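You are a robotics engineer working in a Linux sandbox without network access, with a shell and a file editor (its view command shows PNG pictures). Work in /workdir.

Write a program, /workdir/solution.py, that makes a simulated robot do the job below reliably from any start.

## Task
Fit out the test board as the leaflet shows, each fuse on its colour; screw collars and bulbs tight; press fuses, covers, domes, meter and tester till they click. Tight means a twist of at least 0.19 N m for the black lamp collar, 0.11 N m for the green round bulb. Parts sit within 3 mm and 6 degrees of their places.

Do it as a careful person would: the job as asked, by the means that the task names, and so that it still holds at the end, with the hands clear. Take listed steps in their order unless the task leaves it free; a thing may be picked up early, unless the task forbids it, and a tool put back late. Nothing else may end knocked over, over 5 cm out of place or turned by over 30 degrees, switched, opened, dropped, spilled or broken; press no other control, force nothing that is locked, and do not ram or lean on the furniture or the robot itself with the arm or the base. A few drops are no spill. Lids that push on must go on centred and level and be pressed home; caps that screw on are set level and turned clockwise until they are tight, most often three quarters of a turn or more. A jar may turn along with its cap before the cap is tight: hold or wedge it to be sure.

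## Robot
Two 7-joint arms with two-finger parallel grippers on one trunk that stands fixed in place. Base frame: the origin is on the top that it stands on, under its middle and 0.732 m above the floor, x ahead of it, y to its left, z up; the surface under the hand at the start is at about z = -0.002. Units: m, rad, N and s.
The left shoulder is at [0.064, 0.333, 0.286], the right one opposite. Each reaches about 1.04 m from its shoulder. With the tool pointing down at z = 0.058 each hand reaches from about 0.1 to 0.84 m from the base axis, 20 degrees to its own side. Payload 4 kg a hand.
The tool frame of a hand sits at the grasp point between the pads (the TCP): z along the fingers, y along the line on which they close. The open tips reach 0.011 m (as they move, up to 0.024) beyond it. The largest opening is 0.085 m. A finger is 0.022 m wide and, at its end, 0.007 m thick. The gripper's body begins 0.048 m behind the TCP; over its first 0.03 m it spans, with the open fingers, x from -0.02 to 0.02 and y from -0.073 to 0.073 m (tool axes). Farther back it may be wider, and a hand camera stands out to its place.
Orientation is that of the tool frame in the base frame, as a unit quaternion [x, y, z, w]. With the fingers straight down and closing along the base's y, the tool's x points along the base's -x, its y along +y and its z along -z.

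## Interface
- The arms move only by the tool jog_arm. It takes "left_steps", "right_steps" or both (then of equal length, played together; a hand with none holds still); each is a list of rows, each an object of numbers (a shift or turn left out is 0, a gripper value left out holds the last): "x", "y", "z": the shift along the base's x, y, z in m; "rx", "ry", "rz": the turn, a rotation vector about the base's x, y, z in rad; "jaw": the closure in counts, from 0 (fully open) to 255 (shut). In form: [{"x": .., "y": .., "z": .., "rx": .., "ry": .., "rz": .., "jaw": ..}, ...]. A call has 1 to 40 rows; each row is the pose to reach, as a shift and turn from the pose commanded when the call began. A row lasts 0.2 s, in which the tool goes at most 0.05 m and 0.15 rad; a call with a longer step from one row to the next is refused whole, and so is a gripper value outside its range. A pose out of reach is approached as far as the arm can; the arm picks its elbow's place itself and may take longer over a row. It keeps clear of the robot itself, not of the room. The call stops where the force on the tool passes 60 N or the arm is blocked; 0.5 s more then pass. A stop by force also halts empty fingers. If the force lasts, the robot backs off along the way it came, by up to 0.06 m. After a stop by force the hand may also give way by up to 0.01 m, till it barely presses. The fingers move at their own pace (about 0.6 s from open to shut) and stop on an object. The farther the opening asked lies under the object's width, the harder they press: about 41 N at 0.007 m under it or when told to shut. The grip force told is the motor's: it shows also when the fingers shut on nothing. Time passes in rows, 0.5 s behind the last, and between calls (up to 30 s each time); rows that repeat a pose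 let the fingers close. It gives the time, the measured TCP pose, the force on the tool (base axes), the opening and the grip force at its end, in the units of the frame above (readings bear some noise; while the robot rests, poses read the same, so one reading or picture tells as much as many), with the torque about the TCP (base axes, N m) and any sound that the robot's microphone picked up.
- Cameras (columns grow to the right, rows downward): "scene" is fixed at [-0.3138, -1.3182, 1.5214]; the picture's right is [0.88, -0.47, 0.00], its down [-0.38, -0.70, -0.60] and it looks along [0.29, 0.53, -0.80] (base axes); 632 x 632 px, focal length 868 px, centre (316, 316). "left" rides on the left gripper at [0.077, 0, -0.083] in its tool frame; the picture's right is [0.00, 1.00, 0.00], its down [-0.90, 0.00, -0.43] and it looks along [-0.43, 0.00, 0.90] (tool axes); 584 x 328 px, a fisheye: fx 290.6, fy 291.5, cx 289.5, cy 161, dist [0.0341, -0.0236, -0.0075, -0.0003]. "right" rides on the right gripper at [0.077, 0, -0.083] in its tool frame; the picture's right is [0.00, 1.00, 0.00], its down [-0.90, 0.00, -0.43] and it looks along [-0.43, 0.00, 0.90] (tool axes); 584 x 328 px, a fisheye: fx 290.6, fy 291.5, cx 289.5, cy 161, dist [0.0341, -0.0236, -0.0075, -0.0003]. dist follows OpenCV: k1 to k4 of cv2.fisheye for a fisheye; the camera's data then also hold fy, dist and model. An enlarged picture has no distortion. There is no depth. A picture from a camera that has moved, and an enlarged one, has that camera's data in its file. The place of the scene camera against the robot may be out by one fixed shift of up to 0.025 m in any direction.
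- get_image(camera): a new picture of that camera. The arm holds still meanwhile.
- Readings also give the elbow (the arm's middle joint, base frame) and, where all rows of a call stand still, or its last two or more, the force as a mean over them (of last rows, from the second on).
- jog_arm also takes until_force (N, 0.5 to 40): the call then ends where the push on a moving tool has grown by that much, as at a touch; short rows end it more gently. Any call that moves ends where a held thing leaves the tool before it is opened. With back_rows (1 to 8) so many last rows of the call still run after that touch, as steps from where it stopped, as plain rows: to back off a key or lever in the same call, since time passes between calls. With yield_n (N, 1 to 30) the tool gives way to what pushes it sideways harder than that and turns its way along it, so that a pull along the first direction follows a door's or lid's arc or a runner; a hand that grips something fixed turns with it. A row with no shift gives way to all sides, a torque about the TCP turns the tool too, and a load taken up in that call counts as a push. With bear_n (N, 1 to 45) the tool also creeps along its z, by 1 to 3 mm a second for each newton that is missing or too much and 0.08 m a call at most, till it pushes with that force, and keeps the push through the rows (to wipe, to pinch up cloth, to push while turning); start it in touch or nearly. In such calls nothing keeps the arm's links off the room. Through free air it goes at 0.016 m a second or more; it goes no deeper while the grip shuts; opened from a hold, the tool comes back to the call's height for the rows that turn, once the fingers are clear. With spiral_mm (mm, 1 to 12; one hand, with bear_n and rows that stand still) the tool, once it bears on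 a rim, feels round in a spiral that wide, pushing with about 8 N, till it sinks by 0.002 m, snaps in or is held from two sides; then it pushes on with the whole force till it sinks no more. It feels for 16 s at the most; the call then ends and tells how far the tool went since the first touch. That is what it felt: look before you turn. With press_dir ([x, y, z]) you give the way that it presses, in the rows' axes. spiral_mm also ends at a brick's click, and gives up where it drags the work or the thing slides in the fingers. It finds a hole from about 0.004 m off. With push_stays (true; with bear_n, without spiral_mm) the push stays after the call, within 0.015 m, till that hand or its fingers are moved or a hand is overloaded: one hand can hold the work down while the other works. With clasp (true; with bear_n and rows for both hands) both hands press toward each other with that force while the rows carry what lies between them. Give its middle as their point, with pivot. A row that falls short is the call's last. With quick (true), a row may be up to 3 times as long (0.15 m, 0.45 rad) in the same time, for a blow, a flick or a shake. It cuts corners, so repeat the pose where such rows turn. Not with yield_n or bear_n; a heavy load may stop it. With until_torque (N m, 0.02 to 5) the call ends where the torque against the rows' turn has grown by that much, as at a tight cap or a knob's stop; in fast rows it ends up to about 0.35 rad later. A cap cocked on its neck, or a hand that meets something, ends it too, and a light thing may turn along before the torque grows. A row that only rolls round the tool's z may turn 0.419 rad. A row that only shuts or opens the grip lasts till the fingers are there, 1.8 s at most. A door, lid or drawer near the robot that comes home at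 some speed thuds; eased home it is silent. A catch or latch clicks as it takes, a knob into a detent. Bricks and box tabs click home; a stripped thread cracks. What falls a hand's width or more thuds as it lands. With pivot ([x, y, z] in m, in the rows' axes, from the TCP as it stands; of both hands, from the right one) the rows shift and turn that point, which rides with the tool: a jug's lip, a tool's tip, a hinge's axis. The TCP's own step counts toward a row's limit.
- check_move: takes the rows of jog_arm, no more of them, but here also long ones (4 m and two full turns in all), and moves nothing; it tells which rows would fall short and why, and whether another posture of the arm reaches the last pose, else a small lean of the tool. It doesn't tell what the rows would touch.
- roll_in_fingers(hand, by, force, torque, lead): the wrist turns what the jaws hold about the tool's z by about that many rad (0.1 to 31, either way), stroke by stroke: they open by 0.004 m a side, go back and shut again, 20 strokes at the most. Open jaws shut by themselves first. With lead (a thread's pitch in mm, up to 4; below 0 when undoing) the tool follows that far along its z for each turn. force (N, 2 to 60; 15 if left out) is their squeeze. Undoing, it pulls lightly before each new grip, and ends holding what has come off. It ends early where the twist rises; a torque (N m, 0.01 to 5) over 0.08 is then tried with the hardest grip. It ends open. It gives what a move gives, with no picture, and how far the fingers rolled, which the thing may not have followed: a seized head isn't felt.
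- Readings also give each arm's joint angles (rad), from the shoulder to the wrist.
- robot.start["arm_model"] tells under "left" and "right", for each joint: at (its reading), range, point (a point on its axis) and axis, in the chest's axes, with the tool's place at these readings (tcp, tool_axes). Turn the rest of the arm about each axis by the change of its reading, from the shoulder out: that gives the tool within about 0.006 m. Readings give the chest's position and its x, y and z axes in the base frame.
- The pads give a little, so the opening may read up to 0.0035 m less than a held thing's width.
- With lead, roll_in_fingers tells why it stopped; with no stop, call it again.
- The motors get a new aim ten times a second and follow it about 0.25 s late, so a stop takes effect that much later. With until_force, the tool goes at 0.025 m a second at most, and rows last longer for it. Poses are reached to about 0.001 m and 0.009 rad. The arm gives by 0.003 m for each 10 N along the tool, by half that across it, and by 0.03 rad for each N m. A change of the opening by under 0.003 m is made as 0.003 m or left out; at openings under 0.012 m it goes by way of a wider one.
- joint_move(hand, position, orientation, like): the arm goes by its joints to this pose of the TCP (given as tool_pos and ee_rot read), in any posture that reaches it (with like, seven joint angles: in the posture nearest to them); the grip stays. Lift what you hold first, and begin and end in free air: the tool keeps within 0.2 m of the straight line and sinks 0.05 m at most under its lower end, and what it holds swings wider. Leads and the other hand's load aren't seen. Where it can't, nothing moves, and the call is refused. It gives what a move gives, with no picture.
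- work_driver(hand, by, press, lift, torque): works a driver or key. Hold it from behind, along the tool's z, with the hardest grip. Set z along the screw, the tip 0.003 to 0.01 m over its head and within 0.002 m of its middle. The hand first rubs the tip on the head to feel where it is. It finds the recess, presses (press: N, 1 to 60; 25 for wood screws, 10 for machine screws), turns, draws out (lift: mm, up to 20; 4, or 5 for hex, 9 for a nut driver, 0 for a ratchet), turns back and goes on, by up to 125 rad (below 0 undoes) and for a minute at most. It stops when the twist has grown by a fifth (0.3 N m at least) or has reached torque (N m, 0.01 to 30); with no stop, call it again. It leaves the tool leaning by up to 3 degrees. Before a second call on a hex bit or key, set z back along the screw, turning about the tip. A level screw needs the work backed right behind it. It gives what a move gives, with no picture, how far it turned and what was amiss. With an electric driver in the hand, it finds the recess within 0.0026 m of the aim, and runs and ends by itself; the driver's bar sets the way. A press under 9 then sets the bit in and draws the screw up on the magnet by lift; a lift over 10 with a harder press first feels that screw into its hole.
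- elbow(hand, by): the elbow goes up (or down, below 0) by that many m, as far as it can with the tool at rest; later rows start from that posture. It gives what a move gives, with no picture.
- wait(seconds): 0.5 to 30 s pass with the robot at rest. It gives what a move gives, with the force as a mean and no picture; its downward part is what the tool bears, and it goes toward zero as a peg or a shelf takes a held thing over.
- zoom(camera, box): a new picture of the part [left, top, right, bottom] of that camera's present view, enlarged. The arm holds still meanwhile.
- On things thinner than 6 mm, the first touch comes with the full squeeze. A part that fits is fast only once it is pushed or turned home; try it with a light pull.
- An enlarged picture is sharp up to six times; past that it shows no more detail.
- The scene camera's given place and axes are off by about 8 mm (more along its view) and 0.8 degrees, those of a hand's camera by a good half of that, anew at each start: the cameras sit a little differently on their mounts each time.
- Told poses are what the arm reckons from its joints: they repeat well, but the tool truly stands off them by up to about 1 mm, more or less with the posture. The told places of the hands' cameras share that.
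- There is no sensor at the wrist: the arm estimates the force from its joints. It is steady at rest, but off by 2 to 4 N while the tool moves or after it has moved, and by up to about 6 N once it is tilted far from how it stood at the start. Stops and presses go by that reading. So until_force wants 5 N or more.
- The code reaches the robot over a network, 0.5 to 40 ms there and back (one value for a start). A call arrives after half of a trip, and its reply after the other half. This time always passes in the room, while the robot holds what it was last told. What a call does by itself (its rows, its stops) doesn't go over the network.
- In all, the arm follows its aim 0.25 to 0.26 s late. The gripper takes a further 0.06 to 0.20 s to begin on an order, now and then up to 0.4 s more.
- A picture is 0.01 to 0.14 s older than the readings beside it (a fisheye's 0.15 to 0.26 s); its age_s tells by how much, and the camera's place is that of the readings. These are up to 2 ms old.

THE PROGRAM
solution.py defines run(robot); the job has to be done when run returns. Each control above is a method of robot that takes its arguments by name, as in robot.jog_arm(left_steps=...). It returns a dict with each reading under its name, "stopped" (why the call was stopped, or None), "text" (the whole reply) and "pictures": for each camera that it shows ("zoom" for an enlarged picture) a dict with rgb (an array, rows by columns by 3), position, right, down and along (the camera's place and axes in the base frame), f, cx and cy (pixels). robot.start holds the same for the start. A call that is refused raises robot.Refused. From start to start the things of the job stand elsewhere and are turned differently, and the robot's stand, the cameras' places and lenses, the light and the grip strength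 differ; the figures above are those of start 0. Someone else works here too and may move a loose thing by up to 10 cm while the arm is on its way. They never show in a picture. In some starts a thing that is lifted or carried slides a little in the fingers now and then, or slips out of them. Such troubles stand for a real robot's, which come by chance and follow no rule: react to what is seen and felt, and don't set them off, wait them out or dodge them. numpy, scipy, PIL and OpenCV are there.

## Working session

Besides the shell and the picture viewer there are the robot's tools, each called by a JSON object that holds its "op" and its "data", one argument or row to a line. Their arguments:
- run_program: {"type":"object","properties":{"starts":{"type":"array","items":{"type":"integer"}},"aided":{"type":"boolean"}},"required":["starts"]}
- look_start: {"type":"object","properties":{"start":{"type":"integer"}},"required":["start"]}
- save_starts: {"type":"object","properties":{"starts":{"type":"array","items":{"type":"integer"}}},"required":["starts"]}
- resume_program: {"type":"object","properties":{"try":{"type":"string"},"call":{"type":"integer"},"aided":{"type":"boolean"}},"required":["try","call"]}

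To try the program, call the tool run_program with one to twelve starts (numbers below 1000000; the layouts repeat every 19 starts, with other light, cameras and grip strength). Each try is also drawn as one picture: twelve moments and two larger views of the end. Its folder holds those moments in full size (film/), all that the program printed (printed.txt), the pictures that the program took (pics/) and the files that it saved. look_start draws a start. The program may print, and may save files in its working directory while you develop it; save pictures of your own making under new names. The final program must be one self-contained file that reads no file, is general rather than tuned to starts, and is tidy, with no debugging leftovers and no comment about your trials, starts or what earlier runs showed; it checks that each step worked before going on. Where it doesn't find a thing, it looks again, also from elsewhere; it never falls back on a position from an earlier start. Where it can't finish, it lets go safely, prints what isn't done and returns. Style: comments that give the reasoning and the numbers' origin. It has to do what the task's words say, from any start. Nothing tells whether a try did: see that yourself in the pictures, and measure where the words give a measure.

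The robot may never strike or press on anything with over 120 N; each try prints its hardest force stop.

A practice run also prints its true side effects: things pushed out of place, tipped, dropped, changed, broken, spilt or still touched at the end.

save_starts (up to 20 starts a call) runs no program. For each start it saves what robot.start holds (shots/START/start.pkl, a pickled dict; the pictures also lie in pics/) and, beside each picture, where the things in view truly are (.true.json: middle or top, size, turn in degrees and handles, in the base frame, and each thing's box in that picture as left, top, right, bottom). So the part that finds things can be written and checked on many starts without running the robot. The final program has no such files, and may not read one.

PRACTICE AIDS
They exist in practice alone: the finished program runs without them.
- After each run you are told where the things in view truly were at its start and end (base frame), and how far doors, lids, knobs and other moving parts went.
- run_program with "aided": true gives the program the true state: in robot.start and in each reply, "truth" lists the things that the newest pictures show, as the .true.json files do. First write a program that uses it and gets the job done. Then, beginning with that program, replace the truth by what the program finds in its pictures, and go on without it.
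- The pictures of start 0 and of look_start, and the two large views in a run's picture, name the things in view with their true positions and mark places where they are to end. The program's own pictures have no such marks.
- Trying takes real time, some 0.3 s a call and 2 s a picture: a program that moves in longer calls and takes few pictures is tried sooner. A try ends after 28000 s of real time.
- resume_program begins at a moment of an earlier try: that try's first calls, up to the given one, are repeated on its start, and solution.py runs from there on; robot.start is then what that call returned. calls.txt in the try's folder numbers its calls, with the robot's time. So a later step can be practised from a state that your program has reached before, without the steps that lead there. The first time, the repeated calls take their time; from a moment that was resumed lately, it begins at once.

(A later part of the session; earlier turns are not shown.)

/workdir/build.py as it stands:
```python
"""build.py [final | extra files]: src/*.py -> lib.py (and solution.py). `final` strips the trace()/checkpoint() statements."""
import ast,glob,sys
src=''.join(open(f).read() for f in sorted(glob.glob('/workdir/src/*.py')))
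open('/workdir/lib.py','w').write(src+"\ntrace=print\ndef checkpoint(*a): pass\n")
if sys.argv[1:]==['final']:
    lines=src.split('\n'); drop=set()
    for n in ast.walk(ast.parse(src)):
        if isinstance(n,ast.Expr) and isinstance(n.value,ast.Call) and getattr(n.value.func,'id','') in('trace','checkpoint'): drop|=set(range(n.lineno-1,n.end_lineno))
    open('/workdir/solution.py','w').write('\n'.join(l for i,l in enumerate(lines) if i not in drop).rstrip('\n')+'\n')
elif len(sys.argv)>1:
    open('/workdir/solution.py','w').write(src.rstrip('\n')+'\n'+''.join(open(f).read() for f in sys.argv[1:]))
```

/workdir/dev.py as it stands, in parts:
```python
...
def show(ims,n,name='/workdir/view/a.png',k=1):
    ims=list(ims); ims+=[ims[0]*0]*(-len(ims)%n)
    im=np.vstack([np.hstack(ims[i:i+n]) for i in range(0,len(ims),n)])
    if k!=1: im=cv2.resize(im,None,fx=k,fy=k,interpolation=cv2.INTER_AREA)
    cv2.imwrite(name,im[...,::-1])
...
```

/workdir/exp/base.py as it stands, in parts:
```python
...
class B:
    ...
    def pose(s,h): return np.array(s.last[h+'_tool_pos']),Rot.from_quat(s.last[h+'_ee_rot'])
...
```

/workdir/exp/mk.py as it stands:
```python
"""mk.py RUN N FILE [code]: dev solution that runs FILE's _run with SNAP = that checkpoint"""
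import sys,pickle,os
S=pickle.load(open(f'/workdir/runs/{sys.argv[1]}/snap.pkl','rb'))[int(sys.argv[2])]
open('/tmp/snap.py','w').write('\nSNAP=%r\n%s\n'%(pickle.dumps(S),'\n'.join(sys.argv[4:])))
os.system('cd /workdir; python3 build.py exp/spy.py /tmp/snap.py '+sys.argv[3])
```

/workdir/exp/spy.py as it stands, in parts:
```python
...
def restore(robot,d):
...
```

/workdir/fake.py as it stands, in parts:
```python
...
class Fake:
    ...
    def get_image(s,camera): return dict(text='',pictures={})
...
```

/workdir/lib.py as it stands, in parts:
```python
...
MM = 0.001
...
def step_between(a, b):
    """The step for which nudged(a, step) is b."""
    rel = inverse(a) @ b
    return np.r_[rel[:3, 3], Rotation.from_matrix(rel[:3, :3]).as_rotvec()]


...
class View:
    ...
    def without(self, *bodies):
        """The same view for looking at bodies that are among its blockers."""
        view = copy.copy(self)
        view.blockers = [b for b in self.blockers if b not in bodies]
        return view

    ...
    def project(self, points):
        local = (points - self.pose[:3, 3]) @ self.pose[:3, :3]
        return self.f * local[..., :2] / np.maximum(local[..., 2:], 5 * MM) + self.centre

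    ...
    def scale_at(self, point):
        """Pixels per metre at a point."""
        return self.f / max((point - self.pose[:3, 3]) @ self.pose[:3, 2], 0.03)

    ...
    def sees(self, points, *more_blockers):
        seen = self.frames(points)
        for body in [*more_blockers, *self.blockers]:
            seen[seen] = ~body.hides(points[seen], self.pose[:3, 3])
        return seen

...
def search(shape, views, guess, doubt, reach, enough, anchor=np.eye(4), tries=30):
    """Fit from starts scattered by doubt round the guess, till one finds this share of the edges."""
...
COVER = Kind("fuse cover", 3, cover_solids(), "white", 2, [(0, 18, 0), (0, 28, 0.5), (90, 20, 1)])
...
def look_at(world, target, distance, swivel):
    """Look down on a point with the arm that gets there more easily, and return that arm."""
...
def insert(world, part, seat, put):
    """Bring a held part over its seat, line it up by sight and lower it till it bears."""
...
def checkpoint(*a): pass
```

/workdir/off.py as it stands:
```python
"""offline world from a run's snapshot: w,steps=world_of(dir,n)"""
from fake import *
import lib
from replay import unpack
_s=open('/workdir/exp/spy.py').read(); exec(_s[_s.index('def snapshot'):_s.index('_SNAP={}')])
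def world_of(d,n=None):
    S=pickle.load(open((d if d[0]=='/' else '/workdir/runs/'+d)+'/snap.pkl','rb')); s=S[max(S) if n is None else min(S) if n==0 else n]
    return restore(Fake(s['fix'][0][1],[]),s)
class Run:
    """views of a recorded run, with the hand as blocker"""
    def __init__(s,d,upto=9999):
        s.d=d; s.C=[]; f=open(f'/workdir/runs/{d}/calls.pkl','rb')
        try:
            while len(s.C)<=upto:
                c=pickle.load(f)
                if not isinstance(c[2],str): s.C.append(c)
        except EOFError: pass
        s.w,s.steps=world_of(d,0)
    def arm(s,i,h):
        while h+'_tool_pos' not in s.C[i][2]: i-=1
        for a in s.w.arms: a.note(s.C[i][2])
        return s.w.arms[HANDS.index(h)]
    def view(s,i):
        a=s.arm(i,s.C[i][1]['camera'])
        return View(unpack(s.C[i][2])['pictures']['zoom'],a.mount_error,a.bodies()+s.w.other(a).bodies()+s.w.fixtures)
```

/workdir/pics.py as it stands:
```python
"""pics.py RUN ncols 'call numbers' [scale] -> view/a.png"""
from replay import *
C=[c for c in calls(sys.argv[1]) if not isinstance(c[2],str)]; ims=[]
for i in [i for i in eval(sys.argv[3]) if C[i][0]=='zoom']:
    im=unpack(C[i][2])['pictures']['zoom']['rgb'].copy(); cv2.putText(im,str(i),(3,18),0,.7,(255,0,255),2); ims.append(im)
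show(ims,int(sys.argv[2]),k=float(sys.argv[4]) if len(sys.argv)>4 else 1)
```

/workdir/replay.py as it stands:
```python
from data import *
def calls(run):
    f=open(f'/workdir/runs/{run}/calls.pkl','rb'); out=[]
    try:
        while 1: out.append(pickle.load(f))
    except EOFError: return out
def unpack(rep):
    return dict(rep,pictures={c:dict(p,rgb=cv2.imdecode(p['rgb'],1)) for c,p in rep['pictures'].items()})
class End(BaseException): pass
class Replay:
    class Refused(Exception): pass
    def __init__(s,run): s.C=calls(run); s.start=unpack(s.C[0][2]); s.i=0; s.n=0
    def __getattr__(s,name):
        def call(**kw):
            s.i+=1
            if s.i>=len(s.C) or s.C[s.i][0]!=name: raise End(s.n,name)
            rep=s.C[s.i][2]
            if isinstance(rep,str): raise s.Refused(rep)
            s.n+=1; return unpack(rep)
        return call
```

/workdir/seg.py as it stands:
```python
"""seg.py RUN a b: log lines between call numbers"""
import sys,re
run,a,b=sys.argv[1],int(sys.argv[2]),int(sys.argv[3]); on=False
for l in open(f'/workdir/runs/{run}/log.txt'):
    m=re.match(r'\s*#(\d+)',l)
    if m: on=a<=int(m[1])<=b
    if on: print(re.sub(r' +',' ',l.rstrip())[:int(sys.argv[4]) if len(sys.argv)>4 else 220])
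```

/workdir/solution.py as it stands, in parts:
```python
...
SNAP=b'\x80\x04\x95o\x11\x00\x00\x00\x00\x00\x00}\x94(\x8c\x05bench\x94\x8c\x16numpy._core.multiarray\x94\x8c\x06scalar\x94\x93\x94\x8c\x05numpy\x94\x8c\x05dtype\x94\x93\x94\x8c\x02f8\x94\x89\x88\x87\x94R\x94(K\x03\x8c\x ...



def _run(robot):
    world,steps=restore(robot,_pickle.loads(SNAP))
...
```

View /workdir/view/a.png

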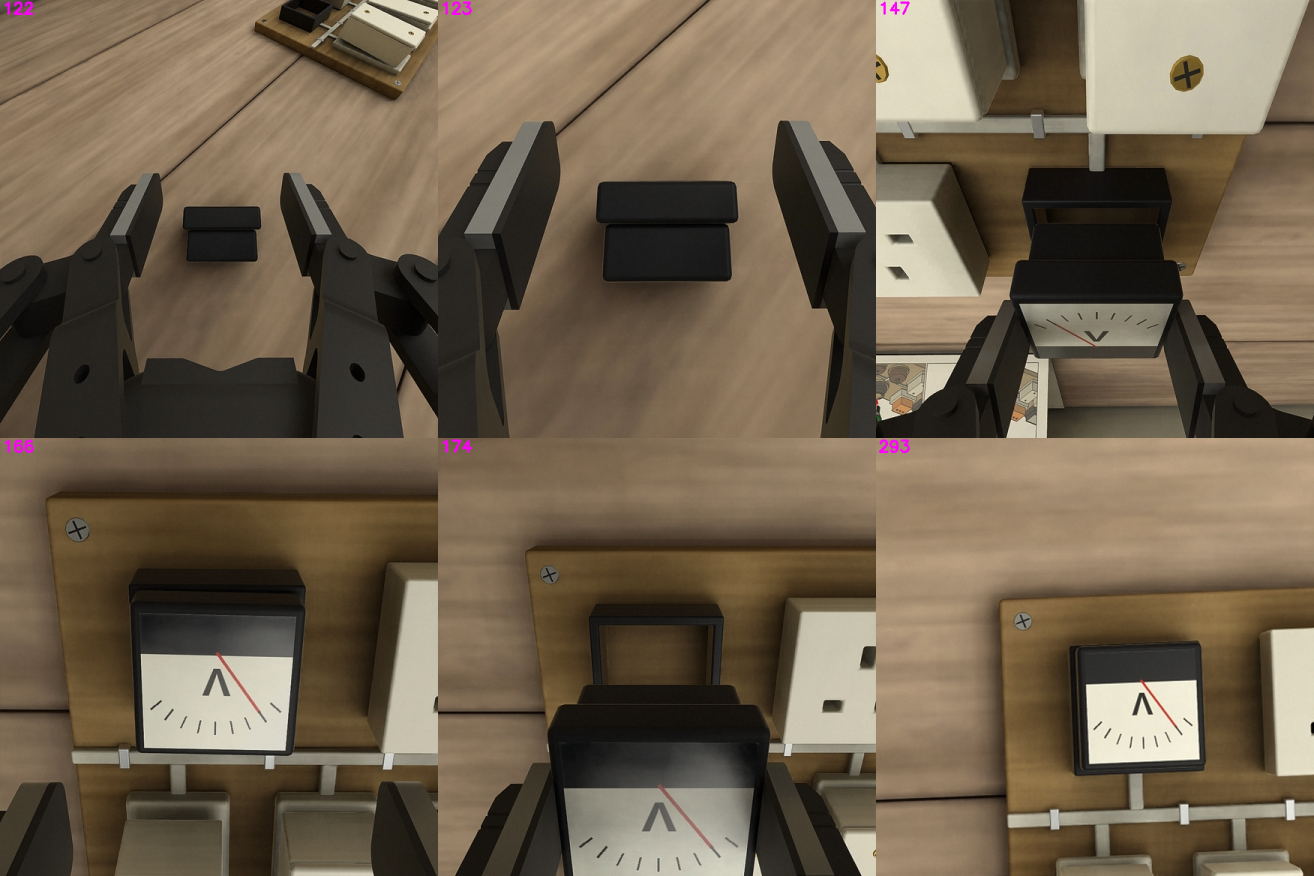

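```bash
cd /workdir && cat exp/seen.py; python3 seg.py 029_start157 142 163 150 | grep -v "zoom"; python3 pics.py 029_start157 4 "[94,143,145,156,158,192,194,220]" 0.6
```

```text
"""seen.py RUN x y z [n]: the n pictures of a run that show a spot largest -> view/a.png"""
import sys; sys.path.insert(0,'/workdir')
from off import *
def seen(R,spot,n=3,r=.13,size=450,over=True):
    C=[]
    for i,c in enumerate(R.C):
        if c[0]=='zoom':
            v=R.view(i)
            if v.without(*R.w.fixtures).sees(spot[None])[0]: C.append((v.scale_at(spot),i,v))
    out=[];eyes=[]
    for sc,i,v in sorted(C,key=lambda c:-c[0]):
        if any(np.linalg.norm(v.pose[:3,3]-e)<.08 for e in eyes): continue
        eyes.append(v.pose[:3,3]); p=v.project(spot); k=size/(2*r*sc)
        im=cv2.warpAffine(v.rgb,np.array([[k,0,size/2-k*p[0]],[0,k,size/2-k*p[1]]]),(size,size),flags=cv2.INTER_CUBIC)
        if over:
          for b in R.w.fixtures+R.w.parts:
            _,q,_=v.without(b).edge_samples(b.shape,b.pose)
            for u in np.rint((q-p)*k+size/2).astype(int):
                if 0<=u.min() and u.max()<size: im[u[1],u[0]]=(255,0,255)
        cv2.putText(im,'%s #%d'%(R.d[-3:],i),(3,18),0,.6,(255,0,255),2); out.append(im)
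        if len(out)==n: break
    return out
if __name__=='__main__':
    ims=[]
    for a in sys.argv[2:]:
        d,x,y,z,n=a.split(','); ims+=seen(Run(d),np.array([x,y,z],float),int(n))
    show(ims,int(sys.argv[1]))
 #142 1379.5 joint_move l {} [429.3 697.8 322.5] F [-1.3, 0.3, -1.4] Tz 0.03 w 36.1 49.3
 #143 1382.7 joint_move l {} [647.1 640.6 280. ] F [-0.9, 1.6, -1.6] Tz -0.23 w 36.1 50.0
 #144 1386.3 joint_move l {} [630.1 380.9 160. ] F [0.3, 1.5, -0.5] Tz -0.11 w 36.1 50.1
 #145 1389.1 joint_move l {} [305.5 96.2 126.4] F [0.9, 0.7, -2.0] Tz -0.06 w 36.1 49.6
 in hand 0.93 [ 1.08 0.12 -1.63 -1.96 -44.35 8.88]
 board 0.9 [-1.14 1.19 -1.03]
 #147 1390.6 jog_arm l {'rows': 4, 'dz': -40.8} [305.7 96.8 85.5] F [0.3, 0.5, -1.0] Tz 0.03 w 36.1 49.7
 in hand 0.85 [ 0.23 0.13 0.03 -2.9 -3.04 10.44]
 board 0.92 [-0.62 1.19 -0.83]
 #149 1393.2 jog_arm l {'until_force': 8.0, 'rows': 9, 'dz': -32.1} [305.7 96.5 55.4] F [0.8, 0.6, 0.2] Tz -0.14 w 36.1 49.7 stopped in row 9 (left ha
 lowered [ 0.12 -0.43 -0.25]
 #150 1395.7 jog_arm l {'bear_n': 22, 'rows': 10, 'dz': 0.0} [306.2 96. 55.2] F [-1.4, 2.8, 19.6] Tz -0.02 w 36.1 49.6
 #151 1398.2 jog_arm l {'bear_n': 32, 'rows': 10, 'dz': 0.0} [306.2 96. 55. ] F [-3.2, 2.4, 30.5] Tz 0.09 w 36.1 49.4
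 #152 1400.8 jog_arm l {'bear_n': 6, 'rows': 10, 'dz': 0.0} [306.3 95.9 54.9] F [0.4, 0.7, 7.8] Tz -0.03 w 36.1 49.6
SETBACK this cover belongs on another fuse
CHECKPOINT 152 cpu 65 real 556
 #153 1401.7 jog_arm l {'rows': 2, 'dz': 0.0} [306.4 95.9 54.9] F [-0.3, 0.7, 9.2] Tz -0.08 w 36.1 49.9
 #154 1403.2 jog_arm l {'rows': 5, 'dz': 70.0} [305.6 96.5 122.1] F [0.0, 1.0, -1.9] Tz -0.15 w 36.1 49.5
== fuse cover left lean 18 cost 0 1.25 to [-52. 92.]
 #155 1404.2 joint_move l {} [319.2 152.3 126.3] F [-0.1, 0.4, -1.9] Tz -0.07 w 36.1 49.4
 in hand 0.93 [ 1. -0.04 -0.91 -5.39 -39.4 7.89]
 board 0.93 [-0.76 1.17 -1.1 ]
 #157 1405.7 jog_arm l {'rows': 4, 'dz': -41.5} [319.1 153.7 85.1] F [0.0, 0.7, -1.7] Tz 0.03 w 36.1 50.1
 in hand 0.86 [ 0.47 0.03 0.53 -4.53 -6.99 9.86]
 board 0.91 [-0.84 1.08 -0.61]
 #159 1408.0 jog_arm l {'until_force': 8.0, 'rows': 9, 'dz': -31.7} [319.1 153.2 56.2] F [0.0, 0.4, 0.1] Tz 0.04 w 36.1 50.0 stopped in row 8 (left ha
 lowered [ 0.53 -0.22 0.89]
 #160 1410.5 jog_arm l {'bear_n': 22, 'rows': 10, 'dz': 0.0} [318.7 153.1 55.1] F [-4.1, 0.8, 21.0] Tz -0.02 w 36.1 50.0 heard: snap
 #161 1413.0 jog_arm l {'bear_n': 6, 'rows': 10, 'dz': 0.0} [318.7 153.1 55.1] F [-2.5, -0.5, 5.2] Tz -0.04 w 36.1 50.2
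 #162 1414.6 jog_arm l {'rows': 2, 'dz': 0.0} [318.7 153.1 55. ] F [0.0, 0.4, -0.4] Tz -0.04 w 46.0 0.1
 #163 1416.1 jog_arm l {'rows': 5, 'dz': 70.0} [319. 153.6 122.5] F [0.4, 0.5, -1.4] Tz -0.19 w 46.0 0.1
CHECKPOINT 163 cpu 65 real 576
== fuse cover left lean 36 cost 3.87 1.93 to [-52. 34.]
```

```bash
cd /workdir && cat > exp/hist.py <<'E'
"""hist.py RUN x y z r first last [every]: crops of a spot in time order -> view/a.png"""
import sys; sys.path.insert(0,'/workdir')
from off import *
d=sys.argv[1]; spot=np.array(sys.argv[2:5],float); r=float(sys.argv[5]); a,b=map(int,sys.argv[6:8]); gap=int(sys.argv[8]) if len(sys.argv)>8 else 1
R=Run(d,b); out=[]; size=300; last=-99
for i,c in enumerate(R.C):
    if c[0]=='zoom' and a<=i<=b and i>=last+gap:
        v=R.view(i)
        if v.without(*R.w.fixtures).sees(spot[None])[0]:
            last=i; p=v.project(spot); k=size/(2*r*v.scale_at(spot))
            im=cv2.warpAffine(v.rgb,np.array([[k,0,size/2-k*p[0]],[0,k,size/2-k*p[1]]]),(size,size),flags=cv2.INTER_CUBIC)
            cv2.putText(im,'#%d'%i,(3,18),0,.6,(255,0,255),2); out.append(im)
show(out[:20],5)
E
python3 exp/hist.py 029_start157 .328 .205 .04 .065 90 407 2
```

```text
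(no output)
```

View /workdir/view/a.png

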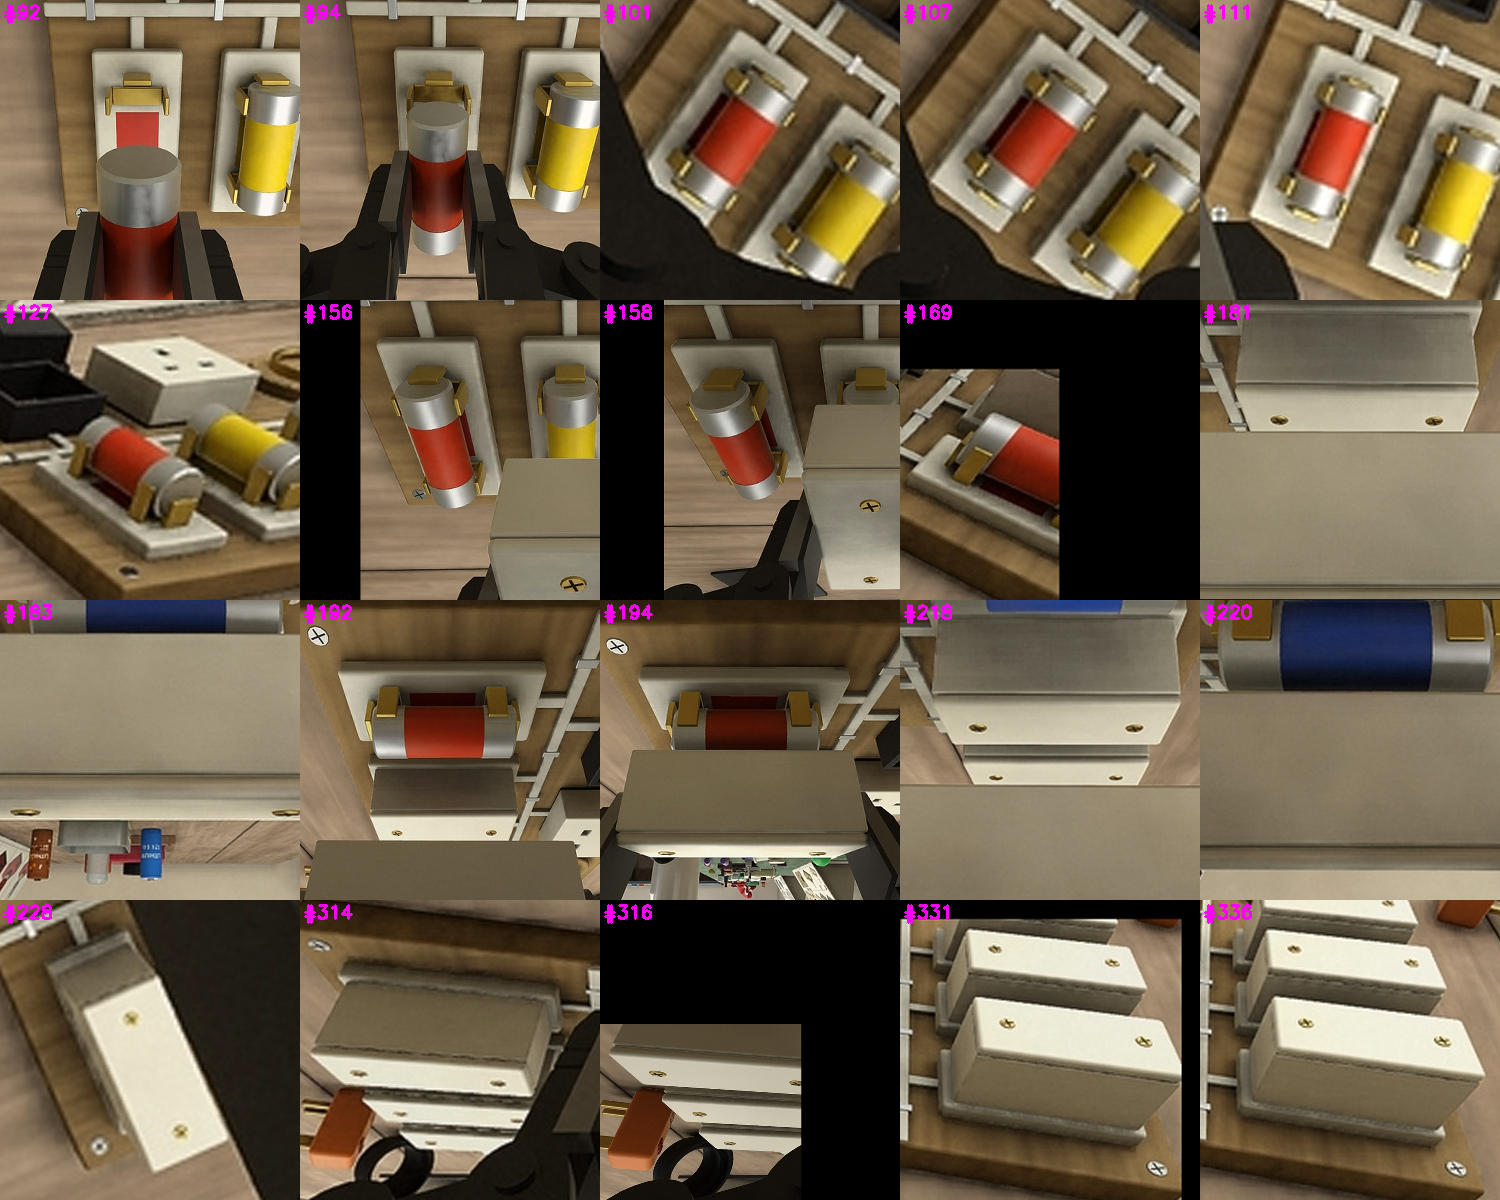

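```bash
cd /workdir && python3 exp/hist.py 029_start157 .328 .205 .04 .065 337 809 3; cp view/a.png view/b.png; python3 exp/hist.py 030_start157 .328 .205 .04 .065 1 130 2; python3 -c "
import cv2,numpy as np
a,b=cv2.imread('view/b.png'),cv2.imread('view/a.png'); print(a.shape,b.shape); W=max(a.shape[1],b.shape[1])
cv2.imwrite('view/a.png',np.vstack([np.pad(x[:600],((0,0),(0,W-x.shape[1]),(0,0))) for x in (a,b)]))"; sed -n '616,618p;643,646p;743,745p' runs/030_start157/calls.txt runs/029_start157/calls.txt;  sed -n '616,618p;643,646p;743,745p' runs/029_start157/calls.txt
```

```text
(1200, 1500, 3) (600, 1500, 3)
616 1232.9 s jog_arm
617 1235.4 s jog_arm
618 1237.9 s jog_arm
643 1275.5 s jog_arm
644 1278.0 s jog_arm
645 1280.5 s jog_arm
646 1282.0 s jog_arm
743 1471.3 s jog_arm
744 1473.8 s jog_arm
745 1476.3 s jog_arm
616 1232.8 s jog_arm
617 1235.3 s jog_arm
618 1237.8 s jog_arm
643 1275.5 s jog_arm
644 1278.0 s jog_arm
645 1280.5 s jog_arm
646 1282.1 s jog_arm
743 1471.4 s jog_arm
744 1473.9 s jog_arm
745 1476.4 s jog_armTraceback (most recent call last):
  File "/workdir/exp/hist.py", line 13, in <module>
    show(out[:20],5)
    ~~~~^^^^^^^^^^^^
  File "/workdir/dev.py", line 13, in show
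    ims=list(ims); ims+=[ims[0]*0]*(-len(ims)%n)
                         ~~~^^^
IndexError: list index out of range
```

View /workdir/view/a.png

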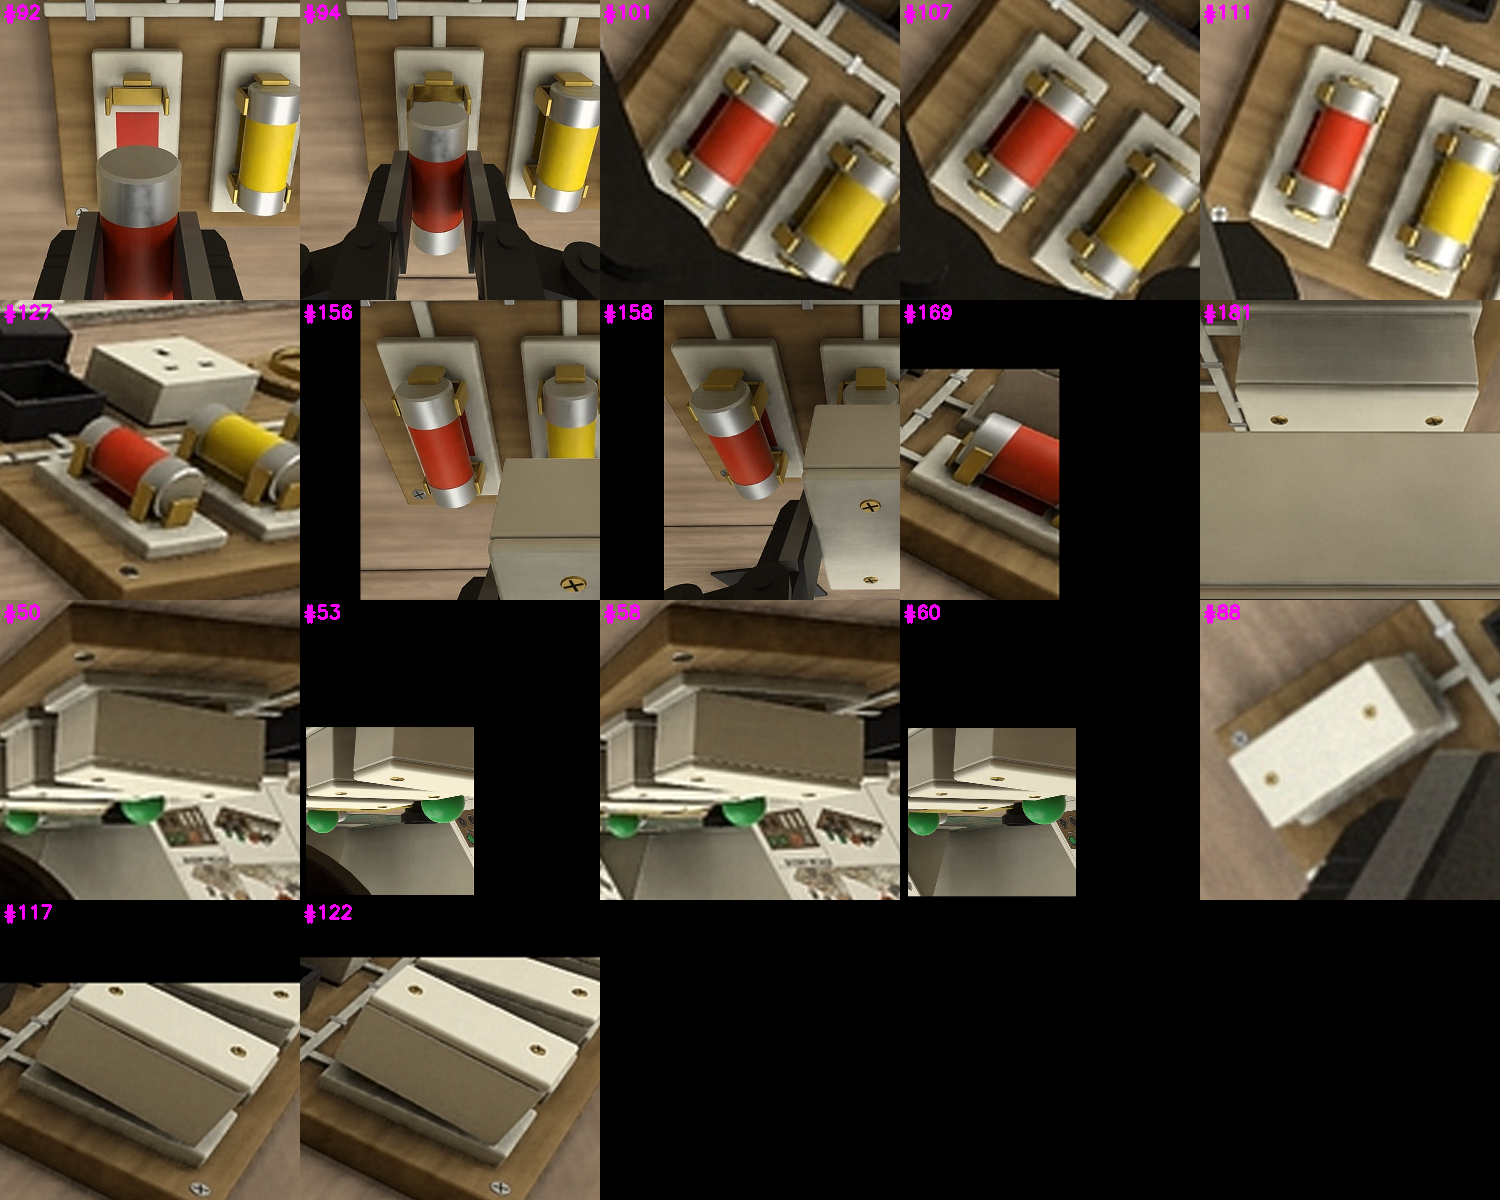

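```bash
cd /workdir && ls runs/029_start157/film runs/030_start157/film; python3 - <<'E'
import cv2,glob,numpy as np,json
for d in ('029','030'):
    f=sorted(glob.glob(f'/workdir/runs/{d}_start157/film/*.png')); print([cv2.imread(x).shape for x in f[-3:]])
E
```

```text
runs/029_start157/film:
00_903s.png
01_1004s.png
02_1062s.png
03_1178s.png
04_1309s.png
05_1452s.png
06_1533s.png
07_1703s.png
08_1890s.png
09_2099s.png
10_2211s.png
11_2419s.png

runs/030_start157/film:
00_1109s.png
01_1229s.png
02_1367s.png
03_1518s.png
04_1686s.png
05_1871s.png
06_1971s.png
07_2186s.png
08_2428s.png
09_2695s.png
10_3070s.png
11_3323s.png
[(400, 640, 3), (400, 640, 3), (400, 640, 3)]
[(400, 640, 3), (400, 640, 3), (400, 640, 3)]
```

View /workdir/runs/029_start157/film.png

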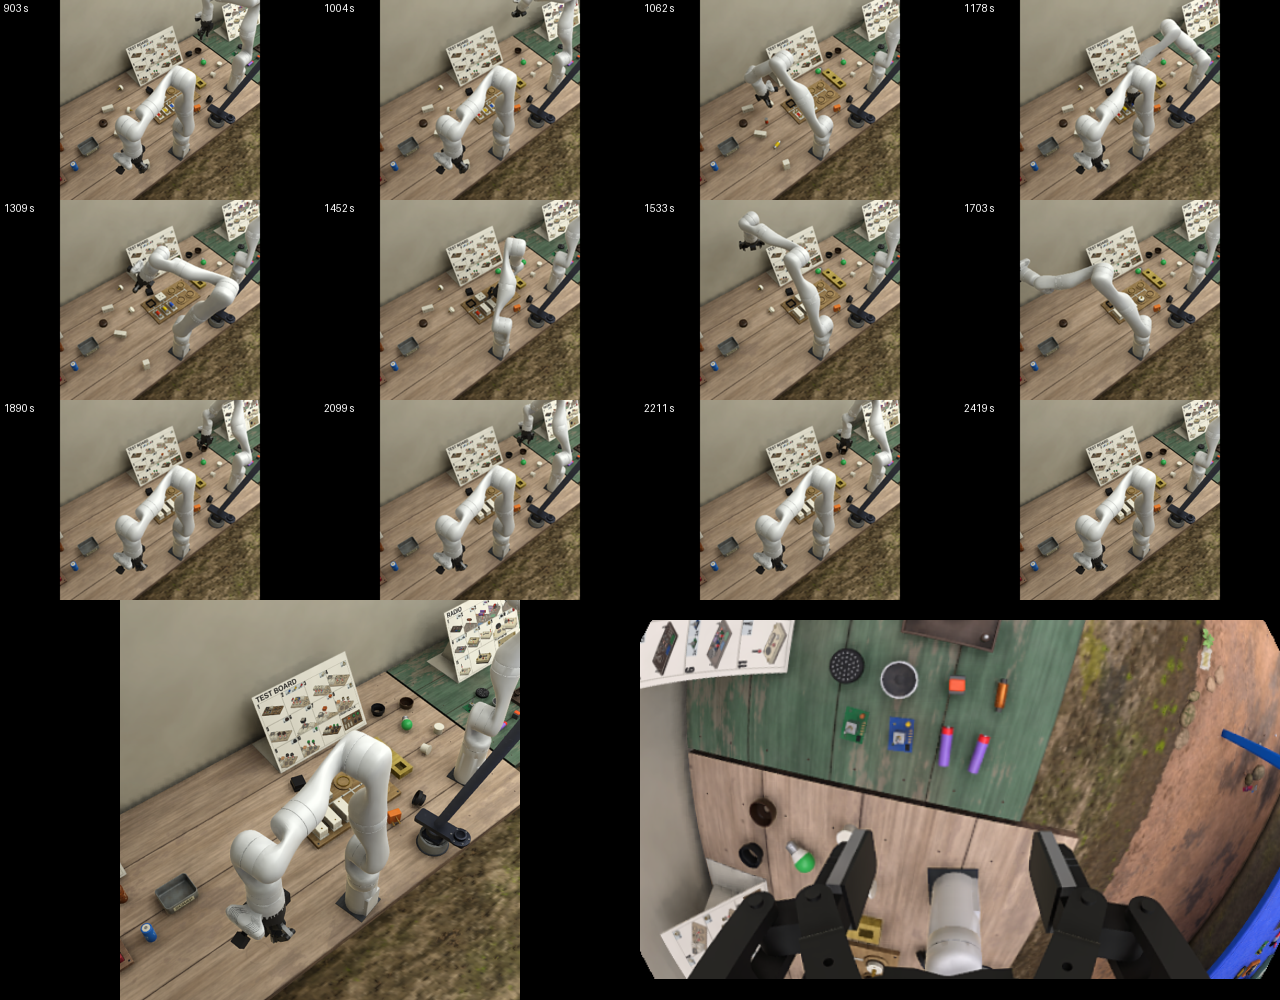

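```bash
cd /workdir && cat > exp/peek.py <<'E'


def _run(robot):
    world,steps=restore(robot,_pickle.loads(SNAP))
    arm=look_at(world,np.array(SPOT),.3,0); world.view(arm,np.array(SPOT),.08); robot.get_image(camera=arm.hand); checkpoint(world)
E
python3 exp/mk.py 029_start157 199 exp/peek.py 'SPOT=(.328,.205,.04)'
```

```text
(no output)
```

{"op": "resume_program", "data": {
  "try": "029_start157",
  "call": 747
}}

```text
start 157: the program ran to its end; ended at 1482 s after 3 calls; force stops 0; side effects: none; picture: runs/031_start157/film.png
truly, at the start (base frame, m): porcelain tumbler switch middle [0.551, 0.163, 0.018], turned 2.0 degrees; porcelain lamp holder middle [0.244, -0.341, 0.013], turned -27.0 degrees; porcelain tumbler switch middle [0.535, 0.293, 0.018], turned 52.0 degrees; porcelain lamp holder middle [0.264, -0.465, 0.013], turned 94.0 degrees; red cartridge fuse middle [0.454, 0.389, 0.008], turned 56.0 degrees; yellow cartridge fuse middle [0.292, 0.47, 0.008], turned -175.0 degrees; blue cartridge fuse middle [0.186, 0.195, 0.008], turned 143.0 degrees; porcelain fuse cover middle [0.352, 0.406, 0.013], turned -30.0 degrees; porcelain fuse cover middle [0.176, 0.337, 0.013], turned -31.0 degrees; porcelain fuse cover middle [0.631, 0.389, 0.013], turned 100.0 degrees; brown switch dome middle [0.574, 0.49, 0.01], turned 53.0 degrees; brown switch dome middle [0.363, -0.301, 0.01], turned 149.0 degrees; square volt meter middle [0.508, 0.093, 0.014], turned 87.0 degrees; orange socket tester middle [0.183, -0.039, 0.019], turned -92.0 degrees; black lamp collar middle [0.525, -0.404, 0.012], turned -151.0 degrees; black lamp collar middle [0.132, -0.139, 0.012], turned -107.0 degrees
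truly, at the end (base frame, m):
```

```bash
cd /workdir && python3 pics.py 031_start157 1 "[2]" 0.9
```

```text
(no output)
```

View /workdir/view/a.png

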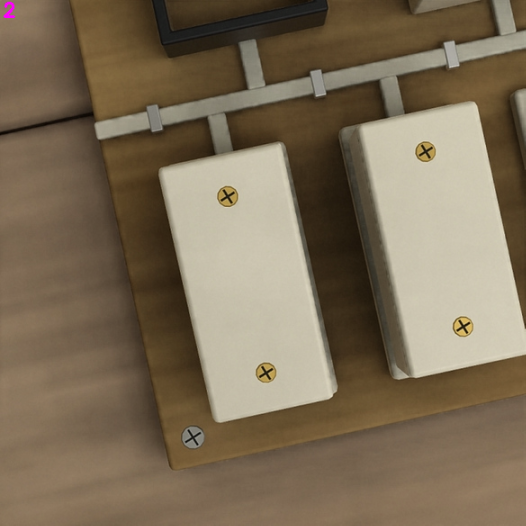

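```bash
cd /workdir && python3 - <<'E'
import sys; sys.path.insert(0,'/workdir')
from off import *
np.set_printoptions(precision=1,suppress=True)
for d,ns in (('031_start157',[2]),('029_start157',[228,336]),('030_start157',[50,88,122])):
  R=Run(d,max(ns))
  for n in ns:
    v=R.view(n)
    for s in R.w.steps[1][1:]:
        P=R.w.board.pose@s.pose; Q,su=search(COVER.shape,[v],P,(.002,.002,.005,.1,.1,.03),4*MM,.99,tries=20); print(d[:3],n,round(s.pose[1,3]*1e3),round(su,2),step_between(P,Q)*1e3)
E
sed -n '616,618p;643,646p;743,745p' runs/031_start157/calls.txt | tr '\n' ' '; python3 seg.py 029_start157 337 407 130 | grep -v "zoom\|ident" | awk '{ if ($0 ~ /F \[/) { match($0,/F \[[^]]*\]/); s=substr($0,RSTART+3,RLENGTH-4); split(s,a,","); if (sqrt(a[1]^2+a[2]^2+a[3]^2)>5) print } else print }' | cut -c1-130
```

```text
031 2 92 0.92 [-0.5  3.5 -0.3 67.6 -9.4  7.5]
031 2 150 1.0 [  0.5   1.3   2.6 -38.7 -80.4   6. ]
029 228 92 0.0 [0. 0. 0. 0. 0. 0.]
029 228 150 0.91 [ 0.3  1.1 -0.2 73.5 14.7 18.3]
029 336 92 0.72 [ -0.2  -0.9   0.  -10.2  -8.1  15.9]
029 336 150 0.82 [ -0.1   0.3   0.2 -15.  -26.2  41.1]
030 50 92 0.71 [-0.4  0.2  1.1 63.9 10.9 -1.2]
030 50 150 0.68 [  0.6   2.5   2.1  73.5 -17.    7.1]
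030 88 92 0.0 [0. 0. 0. 0. 0. 0.]
030 88 150 0.97 [ -0.    3.9   0.3  71.7 -76.9   1.5]
030 122 92 0.78 [ -2.1  -0.7   0.3 -16.7  20.    9.7]
030 122 150 0.91 [  1.9   0.3   3.6 -14.6 -87.9 -11. ]
616 1232.9 s jog_arm 617 1235.4 s jog_arm 618 1237.9 s jog_arm 643 1275.5 s jog_arm 644 1278.0 s jog_arm 645 1280.5 s jog_arm 646 1282.0 s jog_arm 743 1471.3 s jog_arm 744 1473.8 s jog_arm 745 1476.3 s jog_arm FOUND switch [473.9 345.41 17.54] 0 False
CHECKPOINT 337 cpu 121 real 970
== switch left lean 0 cost 0.01 0.68 to [ -52. -138.]
 settle 0.92 [472.82 345.4 17.39]
 settle 0.92 [472.86 345.07 17.34]
 in hand 0.89 [ 0.32 0.53 -0.42 -1.02 -1.74 -3.94]
 board 0.8 [-0.42 0.91 -1.5 ]
 in hand 0.91 [ 0.18 0.5 -0.49 -3.27 -3.59 -0.37]
 board 0.79 [-0.78 0.84 -1.1 ]
 lowered [0.2 0.4 0.76]
 board 0.8 [-0.51 0.99 -1.03]
 inspect 0.76 [ -0.34 0.35 0.26 -10.27 4.68 0.61]
CHECKPOINT 356 cpu 124 real 1004
hunt 0 [ 260. -521. 0.] ['switch dome']
FOUND switch dome [ 479.94 -491.62 11.22] 180 False
hunt 1 [ 164. -493. 0.] ['switch dome']
hunt 2 [ 232. -417. 0.] ['switch dome']
hunt 3 [ 260. -529. 0.] ['switch dome']
hunt 4 [ 88. 403. 0.] ['switch dome']
FOUND switch dome [573.82 489.42 11.05] 0 False
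== switch dome left lean 0 cost 0.02 0.36 to [-52. -52.]
 settle 0.88 [573.98 488.48 10.37]
 settle 0.94 [574.07 488.11 10.22]
 in hand 0.91 [ 0.29 0.05 -0.91 -1.05 20.33 -3.93]
 board 0.84 [-0.4 0.73 -0.87]
 in hand 0.92 [ 0.12 0.11 -0.61 0.06 17.89 -3.92]
 board 0.81 [-0.51 0.69 -0.45]
 lowered [0.07 0.25 1.19]
 #396 1812.8 jog_arm l {'bear_n': 22, 'rows': 10, 'dz': 0.0} [281.3 13.3 45.6] F [-2.1, 4.4, 22.6] Tz 0.0 w 56.6 49.9
 #397 1815.3 jog_arm l {'bear_n': 32, 'rows': 10, 'dz': 0.0} [281.7 12.4 40.8] F [-4.1, 4.4, 30.9] Tz 0.0 w 56.2 49.6
 #398 1817.8 jog_arm l {'bear_n': 6, 'rows': 10, 'dz': 0.0} [281.6 12.8 41. ] F [0.6, 0.5, 7.6] Tz 0.06 w 56.2 49.1
 #404 1827.4 jog_arm l {'bear_n': 30, 'rows': 10, 'dz': 0.0} [281.9 14.4 71.1] F [-3.6, 6.4, 29.9] Tz 0.03 w 16.7 1.8
 #405 1829.9 jog_arm l {'bear_n': 40, 'rows': 10, 'dz': 0.0} [281.8 14.9 69.8] F [-5.3, 8.0, 39.4] Tz 0.0 w 16.7 2.1 heard: snap
 #406 1832.5 jog_arm l {'bear_n': 6, 'rows': 10, 'dz': 0.0} [281.6 14.9 69.9] F [-1.3, 2.1, 7.5] Tz 0.0 w 16.3 0.4
CHECKPOINT 407 cpu 132 real 1104
== switch dome right lean 180 cost 0.88 0.01 to None
```

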